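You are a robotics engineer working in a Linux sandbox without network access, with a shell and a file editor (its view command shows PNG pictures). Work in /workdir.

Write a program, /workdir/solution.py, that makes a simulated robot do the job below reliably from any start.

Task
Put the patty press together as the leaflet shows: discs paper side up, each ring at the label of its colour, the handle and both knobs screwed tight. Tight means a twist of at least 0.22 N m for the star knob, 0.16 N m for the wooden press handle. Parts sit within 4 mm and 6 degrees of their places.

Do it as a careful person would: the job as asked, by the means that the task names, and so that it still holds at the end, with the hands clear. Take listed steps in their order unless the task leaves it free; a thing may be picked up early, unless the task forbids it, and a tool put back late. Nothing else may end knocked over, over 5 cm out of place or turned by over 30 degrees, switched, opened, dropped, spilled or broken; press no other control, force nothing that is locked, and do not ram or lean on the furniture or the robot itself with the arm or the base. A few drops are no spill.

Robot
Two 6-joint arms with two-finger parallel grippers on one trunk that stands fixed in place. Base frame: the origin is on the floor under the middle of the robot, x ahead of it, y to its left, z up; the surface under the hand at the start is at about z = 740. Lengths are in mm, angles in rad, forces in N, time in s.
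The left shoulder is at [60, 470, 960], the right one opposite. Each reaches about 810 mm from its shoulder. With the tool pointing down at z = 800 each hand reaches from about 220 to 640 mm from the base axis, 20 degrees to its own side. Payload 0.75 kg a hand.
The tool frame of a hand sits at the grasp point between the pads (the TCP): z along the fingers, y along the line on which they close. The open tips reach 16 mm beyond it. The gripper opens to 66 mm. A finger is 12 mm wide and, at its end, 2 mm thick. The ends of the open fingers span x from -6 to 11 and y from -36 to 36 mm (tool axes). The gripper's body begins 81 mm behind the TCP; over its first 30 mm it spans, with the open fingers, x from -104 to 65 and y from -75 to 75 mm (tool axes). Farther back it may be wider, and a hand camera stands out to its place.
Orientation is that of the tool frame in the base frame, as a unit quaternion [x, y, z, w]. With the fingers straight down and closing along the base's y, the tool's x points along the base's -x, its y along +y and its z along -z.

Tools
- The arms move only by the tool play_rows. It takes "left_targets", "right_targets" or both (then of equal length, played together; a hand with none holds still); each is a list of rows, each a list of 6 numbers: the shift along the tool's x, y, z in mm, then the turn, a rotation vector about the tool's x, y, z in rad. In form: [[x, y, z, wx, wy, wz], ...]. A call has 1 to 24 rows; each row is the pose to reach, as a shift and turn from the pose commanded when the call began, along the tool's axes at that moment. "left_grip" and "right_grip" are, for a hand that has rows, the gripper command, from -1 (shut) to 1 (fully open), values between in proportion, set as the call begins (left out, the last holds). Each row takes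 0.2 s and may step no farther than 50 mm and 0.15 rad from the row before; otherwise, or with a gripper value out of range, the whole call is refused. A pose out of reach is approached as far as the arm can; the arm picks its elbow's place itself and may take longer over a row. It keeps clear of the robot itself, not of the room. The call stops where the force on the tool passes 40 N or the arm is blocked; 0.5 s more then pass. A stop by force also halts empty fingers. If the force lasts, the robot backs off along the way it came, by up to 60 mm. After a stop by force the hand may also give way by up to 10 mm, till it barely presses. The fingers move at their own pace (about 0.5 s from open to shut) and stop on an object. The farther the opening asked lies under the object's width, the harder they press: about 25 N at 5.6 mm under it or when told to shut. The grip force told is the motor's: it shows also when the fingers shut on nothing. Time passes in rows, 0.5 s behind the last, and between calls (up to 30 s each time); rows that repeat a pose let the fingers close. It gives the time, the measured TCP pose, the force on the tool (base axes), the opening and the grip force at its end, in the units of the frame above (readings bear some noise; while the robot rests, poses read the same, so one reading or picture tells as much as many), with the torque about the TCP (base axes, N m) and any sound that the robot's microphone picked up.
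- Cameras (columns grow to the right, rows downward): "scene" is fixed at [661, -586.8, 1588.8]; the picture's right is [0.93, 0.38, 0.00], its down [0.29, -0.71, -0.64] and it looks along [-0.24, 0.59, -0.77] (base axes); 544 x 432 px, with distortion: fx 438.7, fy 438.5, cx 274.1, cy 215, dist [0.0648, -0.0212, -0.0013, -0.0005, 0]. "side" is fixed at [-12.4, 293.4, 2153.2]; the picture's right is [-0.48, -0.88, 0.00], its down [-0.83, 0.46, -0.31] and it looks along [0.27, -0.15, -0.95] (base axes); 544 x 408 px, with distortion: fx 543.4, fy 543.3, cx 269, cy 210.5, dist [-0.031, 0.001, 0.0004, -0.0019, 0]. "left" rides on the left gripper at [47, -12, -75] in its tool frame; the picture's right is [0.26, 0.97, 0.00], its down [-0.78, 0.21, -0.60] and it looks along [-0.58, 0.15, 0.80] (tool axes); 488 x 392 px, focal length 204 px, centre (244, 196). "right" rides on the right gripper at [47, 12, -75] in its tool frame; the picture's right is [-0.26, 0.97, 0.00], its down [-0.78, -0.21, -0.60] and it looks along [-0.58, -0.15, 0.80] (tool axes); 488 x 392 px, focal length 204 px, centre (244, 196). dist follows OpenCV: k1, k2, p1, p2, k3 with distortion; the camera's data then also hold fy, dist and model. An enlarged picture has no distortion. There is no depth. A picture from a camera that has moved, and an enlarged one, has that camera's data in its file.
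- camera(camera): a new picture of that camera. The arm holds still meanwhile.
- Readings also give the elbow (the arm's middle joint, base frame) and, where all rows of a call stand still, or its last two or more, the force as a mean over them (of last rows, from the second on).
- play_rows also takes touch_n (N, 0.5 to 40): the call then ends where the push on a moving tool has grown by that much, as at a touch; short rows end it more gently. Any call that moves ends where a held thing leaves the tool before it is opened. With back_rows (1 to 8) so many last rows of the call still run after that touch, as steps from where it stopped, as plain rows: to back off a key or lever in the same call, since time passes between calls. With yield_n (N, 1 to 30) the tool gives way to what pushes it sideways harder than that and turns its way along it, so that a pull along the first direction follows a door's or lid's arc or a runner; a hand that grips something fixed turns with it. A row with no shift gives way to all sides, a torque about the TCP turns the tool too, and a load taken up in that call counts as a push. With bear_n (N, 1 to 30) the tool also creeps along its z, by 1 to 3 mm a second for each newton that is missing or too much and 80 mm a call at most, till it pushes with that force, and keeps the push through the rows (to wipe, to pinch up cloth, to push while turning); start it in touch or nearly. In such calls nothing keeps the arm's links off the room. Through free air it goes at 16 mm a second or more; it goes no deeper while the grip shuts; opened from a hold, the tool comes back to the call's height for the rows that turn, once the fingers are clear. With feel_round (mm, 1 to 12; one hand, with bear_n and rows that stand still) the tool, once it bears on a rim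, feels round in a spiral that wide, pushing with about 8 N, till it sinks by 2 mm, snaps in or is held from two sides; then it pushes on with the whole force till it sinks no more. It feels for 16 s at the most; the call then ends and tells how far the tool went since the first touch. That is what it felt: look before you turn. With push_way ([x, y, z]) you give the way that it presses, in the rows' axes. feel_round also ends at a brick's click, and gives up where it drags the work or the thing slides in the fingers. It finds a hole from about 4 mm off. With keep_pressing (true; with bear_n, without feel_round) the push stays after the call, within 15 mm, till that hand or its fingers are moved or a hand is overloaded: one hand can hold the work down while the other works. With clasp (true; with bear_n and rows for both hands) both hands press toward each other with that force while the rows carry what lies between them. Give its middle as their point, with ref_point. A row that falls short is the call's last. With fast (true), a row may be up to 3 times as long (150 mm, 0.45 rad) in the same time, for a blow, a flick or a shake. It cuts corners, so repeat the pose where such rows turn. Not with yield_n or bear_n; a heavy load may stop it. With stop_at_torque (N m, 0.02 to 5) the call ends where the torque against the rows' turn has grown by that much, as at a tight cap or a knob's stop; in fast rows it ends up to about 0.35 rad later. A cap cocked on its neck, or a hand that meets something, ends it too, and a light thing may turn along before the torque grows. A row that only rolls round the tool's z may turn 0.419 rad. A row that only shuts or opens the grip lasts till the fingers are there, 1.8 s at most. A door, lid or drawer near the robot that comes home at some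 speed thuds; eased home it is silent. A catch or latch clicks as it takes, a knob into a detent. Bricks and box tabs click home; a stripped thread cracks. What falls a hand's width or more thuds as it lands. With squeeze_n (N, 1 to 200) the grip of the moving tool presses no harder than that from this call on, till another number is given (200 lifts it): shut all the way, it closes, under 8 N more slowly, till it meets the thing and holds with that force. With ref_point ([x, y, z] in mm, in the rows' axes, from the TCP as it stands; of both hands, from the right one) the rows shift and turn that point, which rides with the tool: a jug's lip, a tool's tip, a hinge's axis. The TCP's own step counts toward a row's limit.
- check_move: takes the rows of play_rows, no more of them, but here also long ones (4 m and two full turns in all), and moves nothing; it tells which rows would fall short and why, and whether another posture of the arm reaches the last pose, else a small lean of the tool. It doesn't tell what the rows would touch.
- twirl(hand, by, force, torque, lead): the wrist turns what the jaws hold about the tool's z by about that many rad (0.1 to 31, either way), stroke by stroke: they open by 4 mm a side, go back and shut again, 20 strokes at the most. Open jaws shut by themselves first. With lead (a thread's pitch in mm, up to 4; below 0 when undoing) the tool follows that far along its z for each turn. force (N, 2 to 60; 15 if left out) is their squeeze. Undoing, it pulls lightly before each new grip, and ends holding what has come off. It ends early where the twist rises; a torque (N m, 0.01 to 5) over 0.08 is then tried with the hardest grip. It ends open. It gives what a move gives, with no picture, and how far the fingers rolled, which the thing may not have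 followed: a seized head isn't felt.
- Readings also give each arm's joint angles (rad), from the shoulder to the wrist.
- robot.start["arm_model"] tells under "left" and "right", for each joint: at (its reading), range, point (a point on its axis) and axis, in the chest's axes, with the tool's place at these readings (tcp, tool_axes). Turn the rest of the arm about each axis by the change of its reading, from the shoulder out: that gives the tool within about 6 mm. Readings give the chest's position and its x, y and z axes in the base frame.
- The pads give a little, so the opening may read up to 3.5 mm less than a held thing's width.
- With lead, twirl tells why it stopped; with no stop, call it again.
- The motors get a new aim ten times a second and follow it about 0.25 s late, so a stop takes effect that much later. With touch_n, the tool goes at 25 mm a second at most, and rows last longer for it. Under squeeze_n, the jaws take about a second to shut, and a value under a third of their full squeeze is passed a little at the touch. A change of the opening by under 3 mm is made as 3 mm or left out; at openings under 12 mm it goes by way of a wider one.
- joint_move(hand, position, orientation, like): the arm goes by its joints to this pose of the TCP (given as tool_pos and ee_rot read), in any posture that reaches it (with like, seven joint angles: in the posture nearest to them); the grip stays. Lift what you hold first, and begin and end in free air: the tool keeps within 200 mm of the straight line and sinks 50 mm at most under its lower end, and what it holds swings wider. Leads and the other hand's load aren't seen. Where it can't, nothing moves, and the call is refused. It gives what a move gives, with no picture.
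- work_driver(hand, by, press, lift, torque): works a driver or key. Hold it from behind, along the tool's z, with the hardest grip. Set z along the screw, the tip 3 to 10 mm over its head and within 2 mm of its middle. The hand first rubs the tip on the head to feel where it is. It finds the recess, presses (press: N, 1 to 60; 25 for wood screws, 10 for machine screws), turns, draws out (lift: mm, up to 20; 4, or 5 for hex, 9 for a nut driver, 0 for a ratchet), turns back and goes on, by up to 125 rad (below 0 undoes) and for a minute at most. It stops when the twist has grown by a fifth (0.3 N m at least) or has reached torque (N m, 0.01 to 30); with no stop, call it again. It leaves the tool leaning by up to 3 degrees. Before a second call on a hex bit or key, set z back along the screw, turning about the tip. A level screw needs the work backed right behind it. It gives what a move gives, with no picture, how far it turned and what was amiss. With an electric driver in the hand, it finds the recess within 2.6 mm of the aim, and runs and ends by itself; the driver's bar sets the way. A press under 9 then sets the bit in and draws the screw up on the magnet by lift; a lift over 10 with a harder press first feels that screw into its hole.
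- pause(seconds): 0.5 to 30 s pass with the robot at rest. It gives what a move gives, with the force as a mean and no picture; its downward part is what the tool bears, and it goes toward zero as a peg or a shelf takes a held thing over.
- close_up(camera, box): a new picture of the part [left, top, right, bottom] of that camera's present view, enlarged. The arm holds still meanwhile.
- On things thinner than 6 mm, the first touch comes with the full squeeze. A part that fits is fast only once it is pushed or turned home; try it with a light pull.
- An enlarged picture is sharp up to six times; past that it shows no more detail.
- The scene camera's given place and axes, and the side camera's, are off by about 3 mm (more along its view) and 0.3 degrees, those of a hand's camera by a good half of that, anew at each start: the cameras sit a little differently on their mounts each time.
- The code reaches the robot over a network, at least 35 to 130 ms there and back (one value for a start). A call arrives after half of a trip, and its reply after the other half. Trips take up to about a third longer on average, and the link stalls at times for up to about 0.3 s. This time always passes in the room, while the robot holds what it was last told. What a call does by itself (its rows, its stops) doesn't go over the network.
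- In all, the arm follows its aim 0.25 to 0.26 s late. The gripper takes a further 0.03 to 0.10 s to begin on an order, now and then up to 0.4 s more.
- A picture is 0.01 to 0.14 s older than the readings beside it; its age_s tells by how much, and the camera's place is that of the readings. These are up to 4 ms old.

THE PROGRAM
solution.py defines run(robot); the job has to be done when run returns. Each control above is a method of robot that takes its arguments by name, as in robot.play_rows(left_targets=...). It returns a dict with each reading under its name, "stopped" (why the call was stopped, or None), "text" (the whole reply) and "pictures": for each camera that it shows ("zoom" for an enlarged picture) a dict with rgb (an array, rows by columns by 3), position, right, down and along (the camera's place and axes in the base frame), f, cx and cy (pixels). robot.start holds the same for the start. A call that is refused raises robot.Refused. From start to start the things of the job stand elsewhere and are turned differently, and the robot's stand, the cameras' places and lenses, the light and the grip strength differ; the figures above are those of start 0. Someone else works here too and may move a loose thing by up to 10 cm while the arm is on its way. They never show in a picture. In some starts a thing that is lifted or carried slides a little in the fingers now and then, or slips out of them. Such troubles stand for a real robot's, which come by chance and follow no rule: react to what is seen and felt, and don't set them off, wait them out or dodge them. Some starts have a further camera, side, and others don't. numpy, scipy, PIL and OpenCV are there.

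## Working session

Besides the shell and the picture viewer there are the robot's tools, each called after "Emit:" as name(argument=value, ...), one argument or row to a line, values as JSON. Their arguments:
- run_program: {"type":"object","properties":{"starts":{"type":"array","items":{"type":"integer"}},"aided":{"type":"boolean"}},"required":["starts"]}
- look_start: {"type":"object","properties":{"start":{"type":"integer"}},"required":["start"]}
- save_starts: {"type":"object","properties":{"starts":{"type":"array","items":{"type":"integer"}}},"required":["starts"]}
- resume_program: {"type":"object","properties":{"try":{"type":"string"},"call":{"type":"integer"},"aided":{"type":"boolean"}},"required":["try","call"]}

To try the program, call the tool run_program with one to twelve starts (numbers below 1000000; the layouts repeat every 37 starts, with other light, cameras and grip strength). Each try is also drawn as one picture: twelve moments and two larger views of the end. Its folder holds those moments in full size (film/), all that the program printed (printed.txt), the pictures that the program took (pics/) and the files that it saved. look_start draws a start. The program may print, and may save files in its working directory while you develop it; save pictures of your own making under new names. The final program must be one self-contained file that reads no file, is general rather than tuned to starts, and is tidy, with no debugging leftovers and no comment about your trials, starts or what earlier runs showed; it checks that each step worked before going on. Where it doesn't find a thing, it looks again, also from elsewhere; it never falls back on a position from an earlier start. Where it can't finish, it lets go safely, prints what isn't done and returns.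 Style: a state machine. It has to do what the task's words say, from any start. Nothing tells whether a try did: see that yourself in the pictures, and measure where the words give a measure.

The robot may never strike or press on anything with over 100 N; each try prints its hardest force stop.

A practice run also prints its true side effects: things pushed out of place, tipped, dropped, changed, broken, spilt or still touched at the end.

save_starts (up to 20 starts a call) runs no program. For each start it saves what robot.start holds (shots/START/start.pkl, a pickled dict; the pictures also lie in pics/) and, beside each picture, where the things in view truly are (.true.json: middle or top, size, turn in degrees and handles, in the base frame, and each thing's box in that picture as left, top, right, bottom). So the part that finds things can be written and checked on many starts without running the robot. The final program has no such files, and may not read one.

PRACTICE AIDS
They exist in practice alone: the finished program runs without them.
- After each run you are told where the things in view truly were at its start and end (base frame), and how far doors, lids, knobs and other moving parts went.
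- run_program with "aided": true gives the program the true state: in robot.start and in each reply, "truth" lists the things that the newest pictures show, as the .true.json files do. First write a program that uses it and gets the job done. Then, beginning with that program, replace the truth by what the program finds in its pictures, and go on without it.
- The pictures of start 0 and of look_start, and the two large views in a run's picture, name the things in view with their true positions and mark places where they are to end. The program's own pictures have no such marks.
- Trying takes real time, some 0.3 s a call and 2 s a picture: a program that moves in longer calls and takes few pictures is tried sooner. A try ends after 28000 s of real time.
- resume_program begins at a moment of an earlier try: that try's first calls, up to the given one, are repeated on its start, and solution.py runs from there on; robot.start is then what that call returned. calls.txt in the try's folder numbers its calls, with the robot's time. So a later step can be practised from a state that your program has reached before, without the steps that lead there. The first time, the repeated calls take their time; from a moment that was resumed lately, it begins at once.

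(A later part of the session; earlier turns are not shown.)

View /workdir/runs/028_start13/film.png

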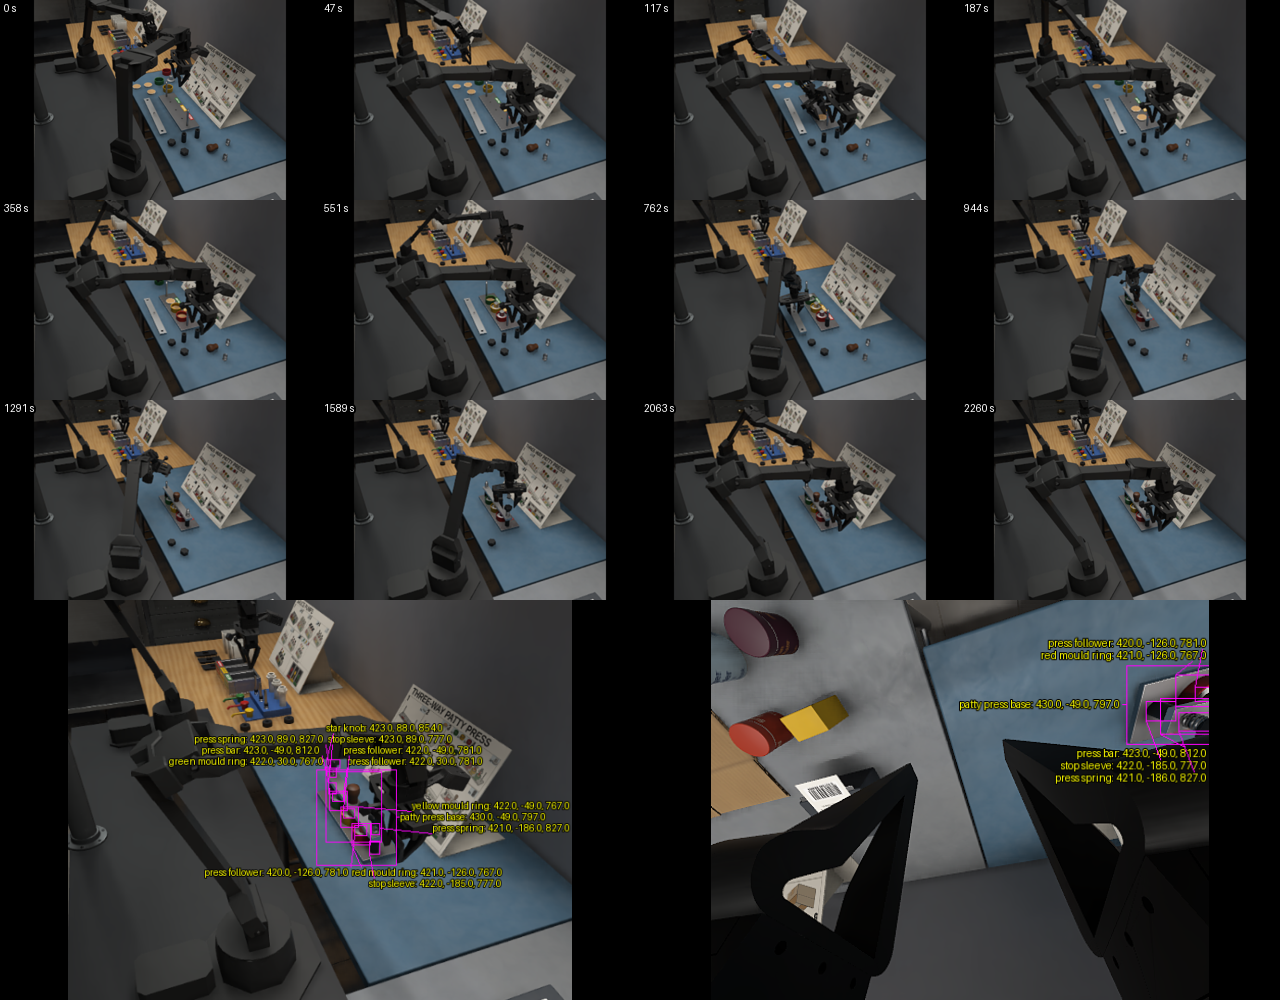

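```bash
cd /workdir && wc -l src/*.py && cat src/j_job.py
```

```text
   112 src/a_geom.py
   100 src/b_shapes.py
   172 src/c_fit.py
   175 src/d_parts.py
    56 src/e_kin.py
   316 src/f_hand.py
   125 src/g_find.py
   311 src/h_world.py
   256 src/i_plan.py
   481 src/j_job.py
  2104 total


# ---------------------------------------------------------------------------
# The job
# ---------------------------------------------------------------------------

class State(Enum):
    SURVEY = auto()     # look over the table with both hands' cameras
    CHOOSE = auto()     # take the leaflet's next step and plan a move for it
    SEARCH = auto()     # look for a missing part from other places
    APPROACH = auto()   # go over the part and see that it is still there
    GRASP = auto()
    CARRY = auto()
    INSERT = auto()
    SET_DOWN = auto()   # put the part on the table, for the other hand or another grip
    SCREW = auto()
    VERIFY = auto()     # see that the part sits in its place
    RECOVER = auto()    # get clear after trouble
    INSPECT = auto()    # see how the press stands after trouble
    FINISH = auto()     # let go, draw back and tell what isn't done
    END = auto()


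PARK = (310, 480, 1020, 0, 0)
LOOKOUTS = ((360, 170, 960, -15, 18), (400, 120, 960, -42, -5), (420, 270, 970, -20, -18), (380, 400, 970, 0, -22))
MORE_LOOKOUTS = ((380, 90, 960, -55, 40), (330, 260, 1000, -25, 25), (380, 300, 1020, -10, 5))
NUDGES = ((0, 0), (0, 0), (1.3, 0), (-1.3, 0), (0, 1.3), (0, -1.3))     # aims for the tries to put a part in
PITCH, STOP_TWIST = 1.5, 0.35
MOST = {"troubles": 8, "moves": 14, "searches": 2}                      # in one step


def station(hand, x, y, z, yaw, lean):
    """A pose that is given for the left hand, mirrored for the right one."""
    sign = 1 if hand.side == "left" else -1
    return pose((x, sign * y, z), pointing(sign * yaw * DEG, lean * DEG))


class Job:
    def __init__(self, robot):
        self.robot, self.calibration = robot, Calibration()
        self.hands = [Hand(robot, side, self.calibration) for side in ("right", "left")]
        self.world = World(self.calibration)
        self.hand = self.hands[0]                       # the one at work; the other is parked
        self.slot = self.thing = self.move = None       # the step, its part and the plan for it
        self.held = None                                # the part's pose in tool axes while it is held
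        self.doubt = False                              # whether the press may not be as it is thought to be
        self.spent = Counter()                          # in this step, of what MOST limits

    def run(self):
        state = State.SURVEY
        while state is not State.END:
            try:
                state = getattr(self, state.name.lower())()
            except (Trouble, self.robot.Refused) as trouble:
                print(f"{state.name.lower()} ({self.slot.name if self.slot else 'start'}): {trouble}")
                self.spent["troubles"] += 1
                if state is State.FINISH:
                    return
                hopeless = self.slot is None or self.spent["troubles"] > MOST["troubles"] + 2
                state = State.FINISH if hopeless else State.RECOVER

    # -- Moving ------------------------------------------------------------

    def outline(self):
        """Points of the working hand and what it holds, in tool axes."""
        load = [] if self.held is None else [apply(self.held, self.thing.kind.skin)]
        return np.vstack([GRIPPER_BODY, finger_skin(self.hand.width), *load])

    def travel(self, target):
        self.hand.follow(route(self.hand, target, self.world.room(), self.outline()))

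    def work_with(self, hand):
        if hand is not self.hand:
            self.travel(station(self.hand, *PARK))
            self.hand = hand

    def holds(self):
        return self.held is not None and abs(self.hand.width - self.thing.kind.width) < 7

    def take_hold(self, kind):
        self.hand.grip(0)
        self.hand.relax()
        if abs(self.hand.width - kind.width) > 7:
            raise Trouble(f"the fingers haven't got the {kind.name}")

    def let_go(self):
        """Opens the fingers and goes up to where the camera looks down on the part."""
        hand = self.hand
        hand.grip(np.clip(hand.width + 13, 30, OPEN))
        self.held = None
        hand.glide(*hover_over(hand.T, self.world.room(), self.outline()))

    def lift_out(self, height):
        """Raises the held part to a height over its place's entry, if it is lower."""
        gap = self.world.place_of(self.slot, self.slot.entry + height)[2, 3] - (self.hand.T @ self.held)[2, 3]
        if gap > 1:
            self.hand.rise(gap)

    def goal(self, height):
        """The pose that the held part is to have at a height over where it first meets its place."""
        if self.move.spot is not None:
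            return shifted(self.move.spot, height * UP)
        return self.world.place_of(self.slot, self.slot.entry + height)

    def tool_for(self, goal):
        """The planned pose of the tool, corrected so that the held part comes to lie at goal."""
        R = self.move.put.tool[:3, :3]
        R = rot(swing(R @ self.held[:3, 2], goal[:3, 2])) @ R
        if self.thing.kind is BAR:
            R = rot(wrap(2 * (heading(goal[:, 0]) - heading(R @ self.held[:3, 0]))) / 2 * UP) @ R
        return pose(goal[:3, 3] - R @ self.held[:3, 3], R)

    # -- Looking -----------------------------------------------------------

    def load(self):
        """What the hand holds, as something that hides other things."""
        return [] if self.held is None else [(self.thing.kind.shape, self.hand.T @ self.held, 2.0)]

    def look_round(self, fallen=False):
        """Takes a wide picture and notes what it shows of the base and the loose parts."""
        hand, picture = self.hand, self.hand.look()
        self.world.track_base(hand, [picture], self.load())
        if self.held is not None:
            picture.cover(apply(hand.T @ self.held, self.thing.kind.skin))
        self.world.scan(hand, picture, fallen)

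    def see_base(self, pictures=None):
        """Measures where the base is, from a wide picture and any enlarged ones; False if it is hidden."""
        hand, world = self.hand, self.world
        pictures = pictures or [hand.look()]
        sight = world.track_base(hand, pictures, self.load())
        if sight is not Sight.MISSED:
            return sight is Sight.SEEN
        self.calibration.loosen_base(5, 0.03)
        if world.track_base(hand, pictures[:1], self.load()) is Sight.SEEN or world.find_base(hand, pictures[0]):
            return True
        self.doubt = True
        raise Trouble("the base isn't where it was")

    def locate(self, kind, T, own, slot=None):
        """A part's pose from an enlarged picture; own is the covariance of where it was thought to be."""
        hand = self.hand
        prior = self.calibration.expect(hand, T, own, slot is not None)
        fit = search([hand.look_closely(kind, T)], kind.shape, prior, spins(kind, T), self.world.occluders(slot), 8)
        if fit.support < kind.sure or fit.count < 25:
            raise Trouble(f"the {kind.name} isn't seen where it should be")
        return self.calibration.learn(hand, prior, fit, slot is not None)

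    def see_held(self, target=()):
        """Measures how the part sits in the fingers; returns the picture, which also shows the target's points."""
        hand, kind = self.hand, self.thing.kind
        if not self.holds():
            raise Trouble(f"the {kind.name} isn't in the fingers")
        picture = hand.look_at(np.vstack([apply(self.held, kind.skin), *(apply(inv(hand.T), p) for p in target)]), 18)
        others = [(shape, inv(hand.T) @ T, margin) for shape, T, margin in self.world.occluders()]
        fit = search([picture], kind.shape, Fit(self.held, scatter(1.2, 1.2, 0.03, 0.03)), (), others, 5)
        if fit.support < kind.sure + 0.2:
            slid = find_slid(picture, kind, self.held, others)
            fit = slid if slid.support > max(fit.support + 0.1, kind.sure) and slid.count > fit.count else fit
        if fit.support > 0.45:
            self.held = fit.T
        elif self.move.spot is None:
            raise Trouble(f"the {kind.name} isn't made out in the fingers")
        return hand.placed(picture)

    def line_up(self, height):
        """Brings the held part to a height over its place and measures both from there."""
        hand, kind = self.hand, self.thing.kind
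        for _ in range(3):
            self.check_hold()
            hand.come_down_to(self.tool_for(self.goal(height)))
            close = self.see_held([apply(self.goal(-8), kind.skin[kind.skin[:, 2] < 1])])
            pictures = [hand.look(), close]
            self.see_base(pictures)
            if kind is HANDLE:
                self.world.track_stud(hand, pictures, self.load())
            miss = hand.miss(self.tool_for(self.goal(height)), self.held[:3, 3])
            if norm(miss[:2]) < 4 and norm(miss[3:]) < 0.05:
                return

    def check_hold(self):
        """Sees to it that a part that has slid in the fingers can still be put in."""
        slot, tool = self.slot, self.tool_for(self.world.place_of(self.slot))
        if (apart(tool, self.move.put.tool) > (8, 0.12)).any() and np.isinf(
                cost_of(self.hand, slot.kind, tool, self.world.room(), slot.entry - slot.seat + 12)):
            raise Trouble(f"the {slot.kind.name} has slid too far in the fingers")

    # -- States ------------------------------------------------------------

    def survey(self):
        world = self.world
        for hand in self.hands:
            hand.relax()
            hand.sweep_to(station(hand, *PARK), width=OPEN)
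        for lookouts in (LOOKOUTS, MORE_LOOKOUTS):
            for hand in self.hands:
                for lookout in lookouts:
                    hand.sweep_to(station(hand, *lookout))
                    hand.measured = hand.measured or hand.find_mount()
                    picture = hand.look()
                    if world.has_base:
                        world.track_base(hand, [picture])
                    else:
                        world.find_base(hand, picture)
                    world.ground.take_in(picture)
                    world.leaflet.take_in(picture)
                    world.scan(hand, picture)
                hand.sweep_to(station(hand, *PARK))
            if world.has_base and world.leaflet.T is not None:
                return State.CHOOSE
        raise Trouble("the base or the leaflet isn't found")

    def choose(self):
        world = self.world
        slot = self.slot if self.doubt else next((slot for slot in world.slots if not slot.done), None)
        if slot is None:
            return State.FINISH
        if slot is not self.slot:
            self.slot, self.spent = slot, Counter()
            for hand in self.hands:
                hand.failures.clear()
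        if self.spent["troubles"] > MOST["troubles"] or self.spent["moves"] > MOST["moves"]:
            return State.FINISH
        if self.doubt:
            return State.INSPECT
        self.spent["moves"] += 1
        if slot.filled:
            return State.SCREW
        things = [thing for thing in world.things if thing.kind is slot.kind]
        things = [thing for thing in things if thing.home is not None] or things
        plans = [(plan_move(world, self.hands, thing, slot), thing) for thing in things]
        move, thing = min(plans, key=lambda plan: plan[0].cost, default=(Move(), None))
        if np.isinf(move.cost) or (slot.kind in world.missing() and not self.spent["searches"]):
            return State.SEARCH if self.spent["searches"] < MOST["searches"] else State.FINISH
        self.move, self.thing = move, thing
        return State.APPROACH

    def search(self):
        world, kind = self.world, self.slot.kind
        self.spent["searches"] += 1
        known = sum(thing.kind is kind for thing in world.things)
        low, high = world.ground.outline.min(0), world.ground.outline.max(0)
        points = [np.array([x, y, TABLE]) for x in np.linspace(low[0] + 50, high[0] - 130, 3)
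                  for y in np.linspace(low[1] + 60, high[1] - 60, 6)]
        while points:
            point = points.pop(np.argmin([norm(point - self.hand.T[:3, 3]) for point in points]))
            hand = min(self.hands, key=lambda h: norm(point - h.link.shoulder))
            views = viewpoints(hand, point, world.room())
            if views:
                self.work_with(hand)
                self.travel(views[min(len(views), self.spent["searches"]) - 1])
                self.look_round(fallen=True)
            if sum(thing.kind is kind for thing in world.things) > known:
                self.spent["searches"] = 0
                break
        return State.CHOOSE

    def approach(self):
        pick, thing = self.move.pick, self.thing
        self.work_with(pick.hand)
        self.hand.grip(opening(thing.kind))
        planned = thing.middle
        self.travel(hover_over(pick.tool, self.world.room(), self.outline())[1])
        self.look_round(fallen=not thing.stands)
        if thing not in self.world.things or norm(thing.middle - planned) > 10:
            return State.CHOOSE
        pick.tool = regrasp(thing.kind, thing.T, pick)
        if np.isinf(cost_of(self.hand, thing.kind, pick.tool, self.world.room(thing), 30)):
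            return State.CHOOSE
        return State.GRASP

    def grasp(self):
        hand, thing, kind, pick = self.hand, self.thing, self.thing.kind, self.move.pick
        pad, loose = pad_of(kind), 0.004 if thing.stands and thing.home is None else 0.03
        gap = apply(thing.T, kind.skin)[:, 2].max() + 7 - apply(pick.tool, fingers(kind))[:, 2].min()
        for _ in range(3):
            hand.come_down_to(shifted(pick.tool, gap * UP))
            thing.T = self.locate(kind, resting(thing), scatter(4, 100 * loose, loose, 0.2))
            pick.tool = regrasp(kind, resting(thing), pick)
            miss = hand.miss(pick.tool, pad)
            if norm(miss[:2]) < 4 and norm(miss[3:]) < 0.06:
                break
        if hand.lower(pick.tool, pad, 4.0) > 3:
            raise Trouble("the fingers don't get down beside the " + kind.name)
        self.take_hold(kind)
        self.world.things.remove(thing)
        self.held = inv(hand.T) @ thing.T
        self.held[1, 3] -= apply(self.held, kind.grip * UP)[1]
        hand.rise(32)
        if thing.home is not None:
            self.lift_out(18)
        self.see_held()
        return State.CARRY

    def carry(self):
        if self.move.spot is not None:
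            self.travel(self.tool_for(self.goal(70)))
            self.see_held()
            self.look_round()
            return State.SET_DOWN
        hand, room, across = self.hand, self.world.room(), self.calibration.base[:3, 1]
        over = self.tool_for(self.goal(70 if self.slot.entry < 50 else 40))
        beside = [shifted(over, way * np.sign(across[0]) * across + 10 * UP) for way in (-65, 65)]
        beside = [T for T in beside if hand.link.slack(hand.angles_for(T)) > 0.03
                  and room.clearance(apply(T, self.outline())) >= 8]
        for T in beside + [over] if self.thing.kind in (BAR, HANDLE) else [over] + beside:
            self.travel(T)
            self.see_held()
            if self.see_base():
                if T is not over:
                    self.travel(self.tool_for(self.goal(70 if self.slot.entry < 50 else 40)))
                return State.INSERT
        raise Trouble("the base is hidden from the camera")

    def insert(self):
        hand, slot, kind = self.hand, self.slot, self.thing.kind
        depth = 4 if slot.twist else slot.entry - slot.seat
        for nudge in NUDGES:
            self.line_up(10)
            foot, mouth = self.held[:3, 3], self.goal(-min(depth, 5)) @ pose((*nudge, 0))
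            above = hand.lower(self.tool_for(mouth), foot, 2.0, yaw_arm=POST_X * (kind is BAR))
            if above < DOWN and depth > 5:
                above = hand.lower(self.tool_for(self.goal(-depth)), foot, min(10.0, depth / 4), 6.0, guided=True)
            self.calibration.loosen_base(0.5, 0.003)
            hand.relax()
            if above < DOWN:
                break
            self.lift_out(18)
            self.see_held()
        else:
            raise Trouble(f"the {kind.name} doesn't go in")
        if not self.holds():
            raise Trouble(f"the {kind.name} isn't in the fingers")
        slot.height = slot.entry - 5 if slot.twist else slot.seat
        if slot.twist:
            hand.circle(hand.T, foot, -40 * DEG, 1.5)
        self.let_go()
        return State.SCREW if slot.twist else State.VERIFY

    def set_down(self):
        hand, kind = self.hand, self.thing.kind
        hand.come_down_to(self.tool_for(self.goal(14)))
        self.see_held()
        hand.lower(self.tool_for(self.goal(-1)), self.held[:3, 3], 2.5)
        hand.relax()
        self.thing = Thing(kind, resting(Thing(kind, hand.T @ self.held)))
        self.world.things.append(self.thing)
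        self.let_go()
        return State.CHOOSE

    def screw(self):
        """Turns the part down stroke by stroke, till it is at its seat and takes more twist than is asked."""
        slot, kind, world = self.slot, self.slot.kind, self.world
        room, pad = world.room(), pad_of(kind)
        plans = [plan_strokes(hand, kind, world.place_of(slot), room) for hand in self.hands]
        strokes = min(plans, key=lambda plan: plan.cost + (plan.hand is not self.hand))
        if np.isinf(strokes.cost):
            raise Trouble(f"no hand can turn the {kind.name}")
        self.work_with(hand := strokes.hand)
        hand.grip(opening(kind))
        T = world.place_of(slot, slot.height)
        self.travel(hover_over(upright(T[:3, 3], strokes.first) @ grasp(kind, strokes.lean), room, self.outline(), 45)[1])
        heights, running, firm, at = [], [], 0, None
        while firm < 2:
            self.see_base()
            T = self.locate(kind, T, scatter(0.6, 1.5 if heights else 4, 0.01, 0.3), slot)
            heights.append(T[2, 3] - self.calibration.base[2, 3])
            slot.height = float(np.clip(heights[-1], slot.seat, slot.entry))
            seated = heights[-1] < slot.seat + 2
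            if descent(heights, 6 if seated else 10) < 0.5:
                if seated:
                    break       # the fingers slip at their full grip, which takes more twist than is asked
                hand.failures[strokes.lean] += 1
                raise Trouble(f"the {kind.name} doesn't go down on its thread")
            back = (strokes.first - heading(T[:, 0]) + 8 * DEG) % (60 * DEG) - 8 * DEG if kind is KNOB else 0.0
            start, span = strokes.first - back, strokes.span - back
            tool = upright(world.place_of(slot, slot.height)[:3, 3], start) @ grasp(kind, strokes.lean)
            if at is None:
                hand.come_down_to(shifted(tool, 6 * UP))
            else:
                turn = (start - at + 0.5) % (2 * math.pi) - 0.5
                hand.circle(turned(tool, -turn * UP, apply(tool, pad)), pad, turn, -4, 0.125)
            hand.lower(tool, pad, 2.5)
            press = 4.0 if descent(heights, 3) < 0.4 and not seated else 1.5
            turn, twist = self.stroke(span, press, 0.05 if heights[-1] < slot.seat + 1.5 else 0.11)
            if seated:
                firm = firm + 1 if twist - np.median(running or [STOP_TWIST]) > slot.twist else 0
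            elif np.isfinite(twist):
                running.append(twist)
            hand.grip(opening(kind))
            at, T = start - turn, T @ upright((0, 0, -PITCH * turn / (2 * math.pi)), -turn)
        slot.tight = True
        self.let_go()
        return State.VERIFY

    def stroke(self, span, press, step):
        """Takes the part and turns it clockwise; returns the angle and the last twist, infinite at a firm stop."""
        hand, kind = self.hand, self.slot.kind
        self.take_hold(kind)
        begin = hand.T
        try:
            twist = hand.circle(begin, pad_of(kind), -span, press + PITCH * span / (2 * math.pi), step,
                                stop_at_torque=STOP_TWIST)
        except Stopped as stop:
            if "torque" not in str(stop):
                raise
            twist = math.inf
        self.calibration.loosen_base(0.5, 0.003)
        return (heading(begin[:, 1]) - heading(hand.T[:, 1]) + 0.3) % (2 * math.pi) - 0.3, twist

    def verify(self):
        slot, world = self.slot, self.world
        self.see_base()
        T = self.locate(slot.kind, world.place_of(slot), scatter(1.5, 2, 0.03, 0.02 if slot.kind is BAR else 0.3), slot)
        if world.height_in(slot, T) is None:
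            raise Trouble(f"the {slot.kind.name} doesn't sit in its place")
        return State.CHOOSE

    def recover(self):
        """Takes a held part back to where it was picked up; else gets clear and looks round."""
        hand, world, thing = self.hand, self.world, self.thing
        hand.relax()
        if self.move is not None and not self.slot.filled:
            hand.failures[self.move.pick.lean] += 1
        if self.holds() and not self.slot.filled:
            if self.move.spot is None:
                self.lift_out(18)
            self.move = plan_return(world, thing, self.move.pick)
            return State.CARRY
        self.doubt = self.doubt or self.held is not None or self.slot.filled
        self.let_go()
        if thing in world.things:
            world.things.remove(thing)
            self.doubt = self.doubt or thing.home is not None
        self.look_round(fallen=True)
        return State.CHOOSE

    def inspect(self):
        """Looks down on the step's place, for the base and for a part that lies in that place or askew on it."""
        slot, world, room = self.slot, self.world, self.world.room()
        place = world.place_of(slot)[:3, 3]
        views = [(hand, tool) for hand in sorted(self.hands, key=lambda hand: hand is not self.hand)
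                 for tool in viewpoints(hand, place, room)[:4]]
        for hand, tool in views[self.spent["inspections"] % 2::2][:3]:
            self.work_with(hand)
            self.travel(tool)
            self.spent["inspections"] += 1
            T = world.find_on_press(hand, slot) if self.see_base() else None
            if T is not None:
                slot.height = world.height_in(slot, T)
                if not slot.filled:
                    slot.tight = False
                    world.things.append(Thing(slot.kind, T, home=self.thing.table_pose))
                break
            self.look_round(fallen=True)
            if not slot.filled and slot.kind not in world.missing():
                break
        self.doubt = False
        return State.CHOOSE

    def finish(self):
        hand, undone = self.hand, [slot.name for slot in self.world.slots if not slot.done]
        print("Not done: " + ", ".join(undone) if undone else "The press is put together.")
        if self.slot is None:
            return State.END
        if self.holds():
            hand.lower(shifted(hand.T, (TABLE - hand.T[2, 3]) * UP), self.held[:3, 3], 5.0, guided=True)
            hand.relax()
        if hand.squeeze > 2 or self.held is not None:
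            self.let_go()
        self.travel(station(hand, *PARK))
        return State.END


def descent(heights, strokes):
    """How far a part has gone down in so many last strokes; infinite if there were fewer."""
    return heights[-1 - strokes] - heights[-1] if len(heights) > strokes else math.inf


def run(robot):
    Job(robot).run()
```

```bash
cd /workdir && cat src/f_hand.py src/i_plan.py
```

```text
# ---------------------------------------------------------------------------
# Calibration: a Kalman filter over both arms' errors and the place of the base
# ---------------------------------------------------------------------------

class Calibration:
    """Each arm has lasting joint offsets, offsets that change with its posture, and an offset of the tool."""

    LASTING = np.array([14, 8, 8, 35, 25, 50]) / 1000
    PASSING = np.array([1.5, 2.5, 2.5, 6, 6, 5]) / 1000
    TOOL = np.array([0.8, 0.8, 0.8, 0.004, 0.004, 0.004])
    FLOOR = scatter(0.12, 0.12, 0.0008, 0.0008)
    ARMS = {"left": slice(0, 18), "right": slice(18, 36)}
    BASE = slice(36, 39)

    def __init__(self):
        arm = np.r_[self.LASTING, self.PASSING, self.TOOL]
        self.x, self.P = np.zeros(39), np.diag(np.r_[arm, arm, 0, 0, 0] ** 2)

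    def offsets(self, side):
        lasting, passing, tool = self.x[self.ARMS[side]].reshape(3, 6)
        return lasting + passing, changed(np.eye(4), tool)

    def travel(self, side, angle):
        """Forgets what holds only near a posture, as the joints turn by angle."""
        keep, renew = np.ones(39), np.zeros(39)
        rows = np.arange(39)[self.ARMS[side]][6:12]
        keep[rows] = math.exp(-angle / 0.8 - 0.01)
        renew[rows] = (1 - keep[rows] ** 2) * self.PASSING ** 2
        self.x, self.P = keep * self.x, self.P * np.outer(keep, keep) + np.diag(renew)

    @property
    def base(self):
        x, y, yaw = self.x[self.BASE]
        return upright((x, y, TABLE + PLATE), yaw)

    def put_base(self, T, side, yaw):
        self.x[self.BASE] = T[0, 3], T[1, 3], heading(T[:, 0])
        self.P[self.BASE], self.P[:, self.BASE] = 0, 0
        self.loosen_base(side, yaw)

    def loosen_base(self, side, yaw):
        self.P[self.BASE, self.BASE] += np.diag(np.square([side, side, yaw]))

    def slopes(self, hand, T, on_base):
        """How the pose at which a hand's camera finds a thing changes with the state."""
        H = np.zeros((6, 39))
        joints = hand.link.slopes(hand.q + self.offsets(hand.side)[0])
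        tool = np.kron(np.eye(2), hand.T[:3, :3])
        H[:, self.ARMS[hand.side]] = -lever(T[:3, 3] - hand.T[:3, 3]) @ np.hstack([joints, joints, tool])
        if on_base:
            H[:, self.BASE] = lever(T[:3, 3] - self.base[:3, 3])[:, [0, 1, 5]]
        return H

    def expect(self, hand, T, own, on_base=False):
        """Where the camera should find a thing at T whose own pose has the covariance own."""
        H = self.slopes(hand, T, on_base)
        return Fit(T, H @ self.P @ H.T + own + self.FLOOR)

    def learn(self, hand, prior, fit, on_base=False):
        """Takes in a fit that was made from an expected pose; returns the thing's pose in the room."""
        seen = inv(hand.T) @ fit.T
        gain = self.P @ self.slopes(hand, prior.T, on_base).T @ np.linalg.inv(prior.spread)
        self.x = self.x + gain @ change(prior.T, fit.T)
        kept = np.linalg.inv(np.linalg.inv(prior.spread) + np.linalg.inv(
            np.linalg.inv(np.linalg.inv(fit.spread) - np.linalg.inv(prior.spread) * 0.999) + self.FLOOR))
        self.P = self.P - gain @ (prior.spread - kept) @ gain.T
        return hand.T @ seen


# ---------------------------------------------------------------------------
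# A hand with its camera
# ---------------------------------------------------------------------------

OPEN = 66.0
DOWN = 2.2      # so little above its aim, a tool counts as down


class Trouble(Exception):
    """A step didn't work."""


class Stopped(Trouble):
    """The robot ended a move early."""


class Hand:
    """Moves by joint angles. Each joint sags and sticks within a band of lags, so the commands lead by that much."""

    # The band's middle and half width in mrad, each as a constant and per mm that the joint lifts the tool in a radian.
    SAG = np.array([[0, -4, -4.1, 0, -1, 0], [0, 0.031, 0.009, 0.054, 0.025, 0]]) / 1000
    STICK = np.array([[1.8, 4, 5.4, 2.8, 3.7, 2.6], [0, -0.0175, 0, 0, 0, 0]]) / 1000
    LEAST = np.array([0.6, 1.0, 1.5, 2.0, 2.0, 2.0]) / 1000     # a joint doesn't turn back for less
    STEERING = np.array([1.0, 0, 0, 1.5, 3.0, 3.0])             # shares of the joints in small corrections
    NOISE, ENCODER = np.array([0.15, 0.15, 0.15, 0.002, 0.002, 0.002]), 0.0005

    def __init__(self, robot, side, calibration):
        self.robot, self.side, self.calibration = robot, side, calibration
        self.link = Linkage(robot.start, side)
        self.mount, self.measured = camera_mount(side), False
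        self.q = self.link.angles(robot.start[side + "_joint angles"])
        self.take(robot.start)
        self.command, self.sense = self.q.copy(), np.zeros(6)    # sense: the way that each joint turned last
        self.failures = Counter()                                # of each lean, in the present step

    def take(self, reply):
        read = pose(reply[self.side + "_tool_pos"], Rotation.from_quat(reply[self.side + "_ee_rot"]).as_matrix())
        before, q = self.q, self.link.angles(reply[self.side + "_joint angles"])
        slopes = self.link.slopes(q) / self.NOISE[:, None]
        miss = change(self.link.forward(q), read) / self.NOISE
        self.q = q + np.linalg.solve(slopes.T @ slopes + np.eye(6) / self.ENCODER ** 2, slopes.T @ miss)
        self.calibration.travel(self.side, norm(self.q - before))
        self.width, self.squeeze = reply[self.side + "_gripper_width"], reply[self.side + "_grasp_force"]
        self.force, self.torque = (np.array(reply[self.side + key]) for key in ("_ft_force", "_wrist_torque"))
        self.reply = reply

    def pose_at(self, q):
        offsets, tool = self.calibration.offsets(self.side)
        return self.link.forward(q + offsets) @ tool

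    def angles_for(self, T):
        offsets, tool = self.calibration.offsets(self.side)
        return self.link.inverse(T @ inv(tool)) - offsets

    @property
    def T(self):
        """The true pose of the tool, as far as it is known."""
        return self.pose_at(self.q)

    def lag(self, q, sense):
        weights = np.stack([np.ones(6), self.link.slopes(q)[2]])
        return ((self.SAG + sense * self.STICK) * weights).sum(0)

    def anchor(self, command):
        """Sets the joints' commands outright, which clears the error that rows add up."""
        T = self.link.forward(command)
        try:
            self.take(self.robot.joint_move(hand=self.side, position=T[:3, 3].tolist(),
                                            orientation=Rotation.from_matrix(T[:3, :3]).as_quat().tolist(),
                                            like=list(self.reply[self.side + "_joint angles"])))
            self.command = command
        except self.robot.Refused:
            self.send([command] * 2)

    def relax(self):
        """Puts each joint's command in the middle of its band, so that the tool presses on nothing."""
        self.sense = np.zeros(6)
        self.anchor(self.q + self.lag(self.q, self.sense))

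    def send(self, commands, width=None, **options):
        """Plays commanded joint angles as rows."""
        if width is not None:
            options[self.side + "_grip"] = float(np.clip(2 * width / OPEN - 1, -1, 1))
        steps = []
        for a, b in zip([self.command, *commands], commands):
            parts = (apart(self.link.forward(a), self.link.forward(b)) / (44, 0.135)).max()
            steps += list(np.linspace(a, b, int(parts) + 2)[1:])
        for first in range(0, len(steps), 24):
            back, batch = inv(self.link.forward(self.command)), steps[first:first + 24]
            rows = [change(np.eye(4), back @ self.link.forward(q)).tolist() for q in batch]
            self.take(self.robot.play_rows(**{self.side + "_targets": rows}, **options))
            self.command = batch[-1]
            if stop := self.reply["stopped"]:
                self.relax()
                raise Stopped(stop)

    def commands_for(self, postures):
        """Pairs of a command and its posture that lead through postures; joints that turn back first take up slack."""
        at, steps = self.q, [(self.command, self.q)]
        extra = np.clip(self.command - at - self.lag(at, self.sense), -0.05, 0.05)
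        for q in postures:
            onward = np.sign(q - at) == self.sense
            turns = ~onward & (np.abs(q - at) > self.LEAST)
            self.sense = np.where(turns, np.sign(q - at), self.sense)
            lag = self.lag(q, self.sense) + extra
            if turns[1:3].any():
                steps.append((np.where(turns, at + lag, steps[-1][0]), at))
            at = np.where(onward | turns, q, at)
            steps.append((at + lag, at))
        return steps[1:]

    def follow(self, postures, **options):
        """Goes through postures in one flowing move; returns the torque on the tool at its end."""
        commands = [command for command, _ in self.commands_for(postures)]
        self.send(commands + commands[-1:], **options)
        torque = self.torque
        self.relax()
        return torque

    def step_through(self, postures):
        """Goes through postures that lie close together one by one, which is more exact."""
        for command, posture in self.commands_for(postures):
            self.anchor(command)
            if self.reply["stopped"] or apart(self.pose_at(posture), self.T)[0] > 18:
                self.relax()
                raise Stopped("the hand is held up")

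    def line(self, start, end, step=20.0):
        """The postures along a straight line."""
        distance, angle = apart(start, end)
        count = max(1, math.ceil(max(distance / step, angle / 0.08)))
        return [self.angles_for(between(start, end, (k + 1) / count)) for k in range(count)]

    def arc(self, start, end, step=28.0):
        """The postures between two poses as each joint turns evenly."""
        first, last, count = self.angles_for(start), self.angles_for(end), 1
        while True:
            postures = np.linspace(first, last, count + 1)
            poses = [self.link.forward(q) for q in postures]
            if all(d < step and a < step / 280 for d, a in map(apart, poses, poses[1:])):
                return list(postures[1:])
            count += 1 + count // 4

    def glide(self, *stops):
        """Goes along straight lines."""
        self.step_through([q for pair in zip((self.T, *stops), stops) for q in self.line(*pair)])

    def sweep_to(self, T, **options):
        self.follow(self.arc(self.T, T), **options)

    def rise(self, height):
        self.glide(shifted(self.T, height * UP))

    def circle(self, start, point, angle, sink, step=0.1, **options):
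        """Turns from the pose start about the vertical through a point (tool axes) and sinks meanwhile.

        Returns the torque about the vertical at the end.
        """
        count, pivot = math.ceil(abs(angle) / step), apply(start, point)
        return self.follow([self.angles_for(shifted(turned(start, share * angle * UP, pivot), -share * sink * UP))
                            for share in np.arange(1, count + 1) / count], **options)[2]

    def miss(self, T, point):
        """The shift of a point (tool axes) and the turn that the tool lacks to the pose T."""
        return change(self.T @ pose(point), T @ pose(point))

    def steer(self, T, point, drop, yaw_arm=0.0):
        """Goes down by drop and meanwhile brings a point (tool axes) over where it is at the pose T.

        yaw_arm is the distance from the point at which a turn about the vertical matters.
        """
        miss = self.miss(T, point)
        if norm(miss[:2]) > 2.2 or norm(miss[3:5]) > 0.022 or abs(miss[5]) > 0.05:
            self.step_through([self.angles_for(shifted(T, -(miss[2] + drop) * UP))])
            return
        rows = np.eye(6)[[0, 1, 5]] * np.array([[1], [1], [max(yaw_arm, 10)]])
        slopes = lever(self.T[:3, :3] @ point) @ self.link.slopes(self.q) * self.STEERING
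        shares = np.linalg.lstsq(rows @ slopes, rows @ miss * (0.7, 0.7, 0.7 * (yaw_arm > 0)), rcond=None)[0]
        drop = max(drop + slopes[2] @ shares, 0.3 * drop)
        self.step_through([self.angles_for(shifted(self.T, -drop * UP)) + self.STEERING * shares])

    def come_down_to(self, T):
        """Goes to a pose from straight above."""
        self.glide(shifted(T, max(8.0, self.T[2, 3] - T[2, 3] - 10) * UP), T)

    def lower(self, T, point, stride, give=3.5, guided=False, yaw_arm=0.0):
        """Steps down to T till the tool is held up by give; returns how far above T a point (tool axes) ends.

        If guided, the tool keeps to the upright line that it is on. Held up early, it eases off and tries once more.
        """
        for eased in (False, True):
            above, behind = -self.miss(T, point)[2], 0.0
            while above > 0.6 and behind < give:
                drop = min(stride, max(above, 1.5))
                self.steer(self.T if guided else T, point, drop, yaw_arm)
                before, above = above, -self.miss(T, point)[2]
                short = drop - (before - above)
                behind = behind + short if short > 0.4 * drop else 0.0
            if above < DOWN or eased:
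                return above
            self.relax()

    def grip(self, width):
        self.send([self.command] * 4, width)

    def picture(self, data):
        """A picture of this hand's camera, placed in tool axes and with the fingers masked."""
        picture = Picture(data, self.mount)
        for hull in finger_hulls(self.width):
            picture.cover(hull)
        return picture

    def look(self):
        """A wide picture, placed in the room."""
        return self.placed(self.picture(self.robot.camera(camera=self.side)["pictures"][self.side]))

    def look_at(self, points, border=12):
        """An enlarged picture round points, all in tool axes."""
        local = apply(inv(self.mount), points)
        pixels = WIDE_SIZE / 2 + WIDE_F * local[:, :2] / np.maximum(local[:, 2:], 10)
        low, high = np.clip([pixels.min(0) - border, pixels.max(0) + border], 0, WIDE_SIZE)
        half = WIDE_SIZE / 2 * np.clip(((high - low) / WIDE_SIZE).max(), 0.18, 1)
        middle = np.clip((low + high) / 2, half, WIDE_SIZE - half)
        box = [int(v) for v in np.r_[middle - half, middle + half]]
        return self.picture(self.robot.close_up(camera=self.side, box=box)["pictures"]["zoom"])

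    def look_closely(self, kind, T):
        """An enlarged picture of a part in the room."""
        return self.placed(self.look_at(apply(inv(self.T) @ T, kind.skin)))

    def placed(self, picture):
        picture.place = self.T @ self.mount
        return picture

    def find_mount(self):
        """Measures where the camera sits, from the open fingertips; False if they aren't made out."""
        shape = fingertip_shape(self.width)
        picture = self.look_at([(x, y, z) for x in (-14, 16) for y in (-44, 44) for z in (0, 16)])
        picture.covered[:] = 0
        prior = Fit(np.eye(4), scatter(1.6, 1.6, 0.003, 0.003))
        fit = max((refine([picture], shape, prior, T, reach=8) for T in sweep(picture, shape, [prior.T], 18)),
                  key=lambda f: f.support, default=prior)
        if fit.support > 0.7:
            self.mount = inv(fit.T) @ self.mount
        return fit.support > 0.7

# ---------------------------------------------------------------------------
# Planning: which hand takes a part, how it leans, and where the part is set down between
# ---------------------------------------------------------------------------

LEANS = (0, 8, 16, 23, 30, 36, 42, 48, 53, 58, 70, 82, 95, 110, 122, -15, -30, -40, -55, -70, -82, -95, -110, -122)
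SPIN = 15 * DEG
RELAY_COST = 3.0


def pad_of(kind):
    """The point of the tool that comes to lie on a part's axis."""
    depth = {DISC: 3.5, BAR: 4.5}.get(kind, 8.0)
    return np.array([3.4 - 0.2 * depth, 0, 15.7 - depth])


def grasp(kind, lean):
    """The tool's pose on a part, in the part's axes; lean is in degrees."""
    R, pad = pointing(0, lean * DEG), pad_of(kind)
    tips = (np.array([(-1.6, 0, 15.7), (8.3, 0, 15.7)]) - pad) @ R[2]
    return pose(max(kind.grip, 1.5 - tips.min()) * UP - R @ pad, R)


def opening(kind):
    return min(OPEN, kind.width + 18)


@functools.cache
def fingers(kind):
    return finger_skin(opening(kind))


@dataclass
class Way:
    """A pose of a hand on a part."""
    hand: Hand
    lean: float
    tool: np.ndarray
    cost: float


def cost_of(hand, kind, tool, room, lift):
    """How awkward a pose of the tool is, and that pose raised by lift; infinite if it won't do."""
    if tool[2, 2] > -0.5:
        return math.inf
    postures = [hand.angles_for(T) for T in (tool, shifted(tool, lift * UP))]
    slack = min(map(hand.link.slack, postures))
    if slack < 0:
        return math.inf
    body, tips = room.clearance(apply(tool, GRIPPER_BODY)), room.clearance(apply(tool, fingers(kind)), 0)
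    if body < 4 or tips < 2:
        return math.inf
    lean, (_, _, _, twist, _, roll) = math.acos(-tool[2, 2]), np.abs(postures[0])
    return (10 * max(0, 0.3 - slack) + 60 * max(0, 0.12 - slack) + 8 / body + 5 / tips - 0.6
            + 1.6 * lean ** 2 + 0.3 * twist + 0.1 * roll ** 2)


def spins_for(kind, T, free):
    """Turns about a part's axis from which it may be held; free, where the part's own turn is still open."""
    if T[2, 2] < 0.7:
        down = heading(-T[2, :3])
        return np.array([down, down + math.pi])
    if kind is BAR:
        return np.array([0, math.pi])
    if kind is KNOB and not free:
        return np.arange(6) * 60 * DEG
    return np.arange(24) * SPIN - heading(T[:, 0])


def costs_round(hand, kind, T, lean, spins, room, lift):
    tools = [T @ upright((0, 0, 0), spin) @ grasp(kind, lean) for spin in spins]
    return tools, np.array([cost_of(hand, kind, tool, room, lift) for tool in tools])


def ways(hands, kind, T, room, free=False, lift=45.0, turning=False, only=None):
    """The best way to hold a part at T for each hand and lean; if turning, with room to turn it clockwise."""
    found = {}
    for hand in hands:
        if norm(T[:3, 3] - hand.link.shoulder) > 810:
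            continue
        for lean in LEANS:
            if (only is not None and (hand, lean) not in only) or (T[2, 2] > 0.95 and abs(lean) > 60):
                continue
            tools, costs = costs_round(hand, kind, T, lean, spins_for(kind, T, free), room, lift)
            if turning:
                costs = np.max([np.roll(costs, k) for k in range(4)], axis=0)
            if np.isfinite(costs.min()):
                found[hand, lean] = Way(hand, lean, tools[costs.argmin()], costs.min() + 1.5 * hand.failures[lean])
    return found


@dataclass
class Move:
    """A pick and a put; spot is the part's pose on the table, or None if it goes into the press."""
    pick: Way = None
    put: Way = None
    spot: np.ndarray = None
    cost: float = math.inf


def joined(picks, puts, spot=None):
    moves = [Move(way, puts[key], spot, way.cost + puts[key].cost) for key, way in picks.items() if key in puts]
    return min(moves, key=lambda move: move.cost, default=Move())


def free_spots(world, room, kind, reachers):
    """Points of the table with room for a part, the roomy ones that are handy for two hands first."""
    low, high = world.ground.outline.min(0), world.ground.outline.max(0)
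    rim = np.array([level(angle) for angle in np.arange(0, 2 * math.pi, 0.15)])
    spots = []
    for x in np.arange(low[0], high[0], 10.0):
        for y in np.arange(low[1], high[1], 10.0):
            spot = np.array([x, y, TABLE])
            reach = [norm(spot - hand.link.shoulder) for hand in reachers]
            if max(reach) < 760 and world.ground.depth(spot) > kind.radius / 2 + 18 and room.clearance(spot[None], 0) >= 22:
                margin = room.clearance(spot + max(kind.radius, 22) * rim, 0)
                if margin >= 4:
                    spots.append((sum(max(0, r - 560) ** 2 for r in reach) + 1e5 / margin
                                  + 20 * norm(spot - world.calibration.base[:3, 3]), x, y))
    kept = []
    for _, x, y in sorted(spots):
        if all(math.hypot(x - other[0], y - other[1]) > 35 for other in kept):
            kept.append(np.array([x, y, 0]))
    return kept


def plan_move(world, hands, thing, slot):
    """The next move that brings a part to its slot: straight there, or by way of the table."""
    kind, room, place = thing.kind, world.room(thing), world.place_of(slot)
    picks = ways(hands, kind, thing.T, room)
    puts = ways(hands, kind, place, room, True, slot.entry - slot.seat + 30, slot.twist > 0)
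    best = joined(picks, puts)
    if not picks or not puts or kind is BAR:
        return best
    cheapest = [min(found.values(), key=lambda way: way.cost) for found in (picks, puts)]
    least = sum(way.cost for way in cheapest) + RELAY_COST
    spots = free_spots(world, room, kind, [way.hand for way in cheapest]) if best.cost > least else []
    for count, spot in enumerate(spots[:30]):
        if count >= 6 and np.isfinite(best.cost):
            break
        T = pose(spot + TABLE * UP)
        there = ways(hands, kind, T, room, True, only={*picks, *puts})
        move = joined(picks, there, T)
        move.cost += joined(there, puts).cost + RELAY_COST
        best = min(best, move, key=lambda m: m.cost)
    return best if np.isfinite(best.cost) or thing.stands else plan_turn(hands, kind, picks, spots, room)


def plan_turn(hands, kind, picks, spots, room):
    """A move that lays a lying part down anew, so that it can be stood up from there."""
    best = Move()
    for count, spot in enumerate(spots[:30]):
        if count >= 3 and np.isfinite(best.cost):
            break
        standing = ways(hands, kind, pose(spot + TABLE * UP), room, True)
        for yaw in np.arange(0, 360, 30) * DEG:
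            T = upright(spot, yaw) @ lying(kind)
            there = ways(hands, kind, T, room, only={*picks, *standing})
            move = joined(picks, there, T)
            move.cost += joined(there, standing).cost
            best = min(best, move, key=lambda m: m.cost)
    return best


def plan_return(world, thing, pick):
    """The move that takes a held part back to where it last rested on the table."""
    if thing.home is None:
        return Move(pick, pick, thing.table_pose)
    for way in ways([pick.hand], thing.kind, thing.home, world.room(), True, only={(pick.hand, pick.lean)}).values():
        return Move(pick, way, thing.home)
    raise Trouble(f"there is no place to put the {thing.kind.name} down")


@dataclass
class Strokes:
    """How a hand screws a part down: from the turn `first` about the part, by span at a time."""
    hand: Hand
    lean: float = 0.0
    first: float = 0.0
    span: float = 0.0
    cost: float = math.inf


def plan_strokes(hand, kind, T, room):
    spins, best = np.arange(0, 2 * math.pi - 0.01, SPIN), Strokes(hand)
    for lean in [lean for lean in LEANS if 0 <= lean <= 50]:
        tools, costs = costs_round(hand, kind, upright(T[:3, 3]), lean, spins, room, 5.0)
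        rolls = [hand.angles_for(tool)[5] for tool in tools]
        for first in range(len(spins)):
            worst = costs[first]
            for count in range(1, 17):
                worst = max(worst, costs[first - count])
                if not np.isfinite(worst) or abs(rolls[first - count] - rolls[first - count + 1]) > 1:
                    break
                cost = worst + 20 / count + 1.5 * hand.failures[lean]
                if count >= (6 if kind is KNOB else 4) and cost < best.cost:
                    best = Strokes(hand, lean, spins[first], count * SPIN, cost)
    return best


def viewpoints(hand, point, room, distance=190.0):
    """Poses from which the hand's camera has a clear view of a point, the handiest first."""
    found = []
    for lean in (0, 15, 30, 45):
        for turn in (0, -0.6, 0.6, -1.2, 1.2):
            R = pointing(heading(point - hand.link.shoulder) + turn, lean * DEG)
            tool = pose(point - R @ (hand.mount[:3, 3] + distance * np.array([-0.25, 0, 0.97])), R)
            gripper = apply(tool, np.vstack([GRIPPER_BODY, finger_skin(OPEN)]))
            if hand.link.slack(hand.angles_for(tool)) > 0.14 and room.clearance(gripper) >= 14:
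                found.append((lean + 25 * abs(turn), tool))
    return [tool for _, tool in sorted(found, key=lambda f: f[0])]


def regrasp(kind, T, way):
    """The grasp with a way's lean on a part at T that is turned most like the way's."""
    tools = [T @ upright((0, 0, 0), spin) @ grasp(kind, way.lean) for spin in spins_for(kind, T, False)]
    return min(tools, key=lambda tool: apart(tool, way.tool)[1])


def hover_over(tool, room, points, height=65.0):
    """A pose straight over a tool's pose, and one beside that from which the camera looks down on it."""
    back = max(0.0, -tool[2, 0] - 0.25) * 1.4 * height * level(heading(tool[:, 2]))
    for up in np.arange(height, height + 130, 10):
        over, beside = shifted(tool, up * UP), shifted(tool, up * UP - back)
        if room.clearance(apply(beside, points)) >= 8:
            return over, beside
    return (shifted(tool, height * UP),) * 2


def route(hand, target, room, points):
    """Postures that take the hand to target with points (tool axes) well over all that stands between."""
    start, best, widest = hand.T, None, 2
    for draw_in in (0, 120):
        for height in np.arange(min(start[2, 3], target[2, 3]), 1100, 20):
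            stops = [shifted(T, max(0, height - T[2, 3]) * UP) for T in (start, target)]
            if draw_in:
                middle = hand.pose_at(np.mean([hand.angles_for(T) for T in stops], axis=0))
                stops.insert(1, shifted(middle, draw_in * level(heading(hand.link.shoulder - middle[:3, 3]))))
            if min(hand.link.slack(hand.angles_for(T)) for T in stops) < -0.02:
                continue
            margin = 22
            for q in (q for pair in zip(stops, stops[1:]) for q in hand.arc(*pair, 14.0)):
                cloud = apply(hand.pose_at(q), points)
                margin = min(margin, room.clearance(cloud) if cloud[:, 2].min() > TABLE + 50 else 0)
                if margin <= widest:
                    break
            if margin > widest:
                best, widest = stops, margin
            if widest >= 14:
                break
        if widest >= 14:
            break
    if best is None:
        raise Trouble("there is no clear way for the " + hand.side + " hand")
    return (hand.line(start, best[0]) + [q for pair in zip(best, best[1:]) for q in hand.arc(*pair)]
            + hand.line(best[-1], target))
```

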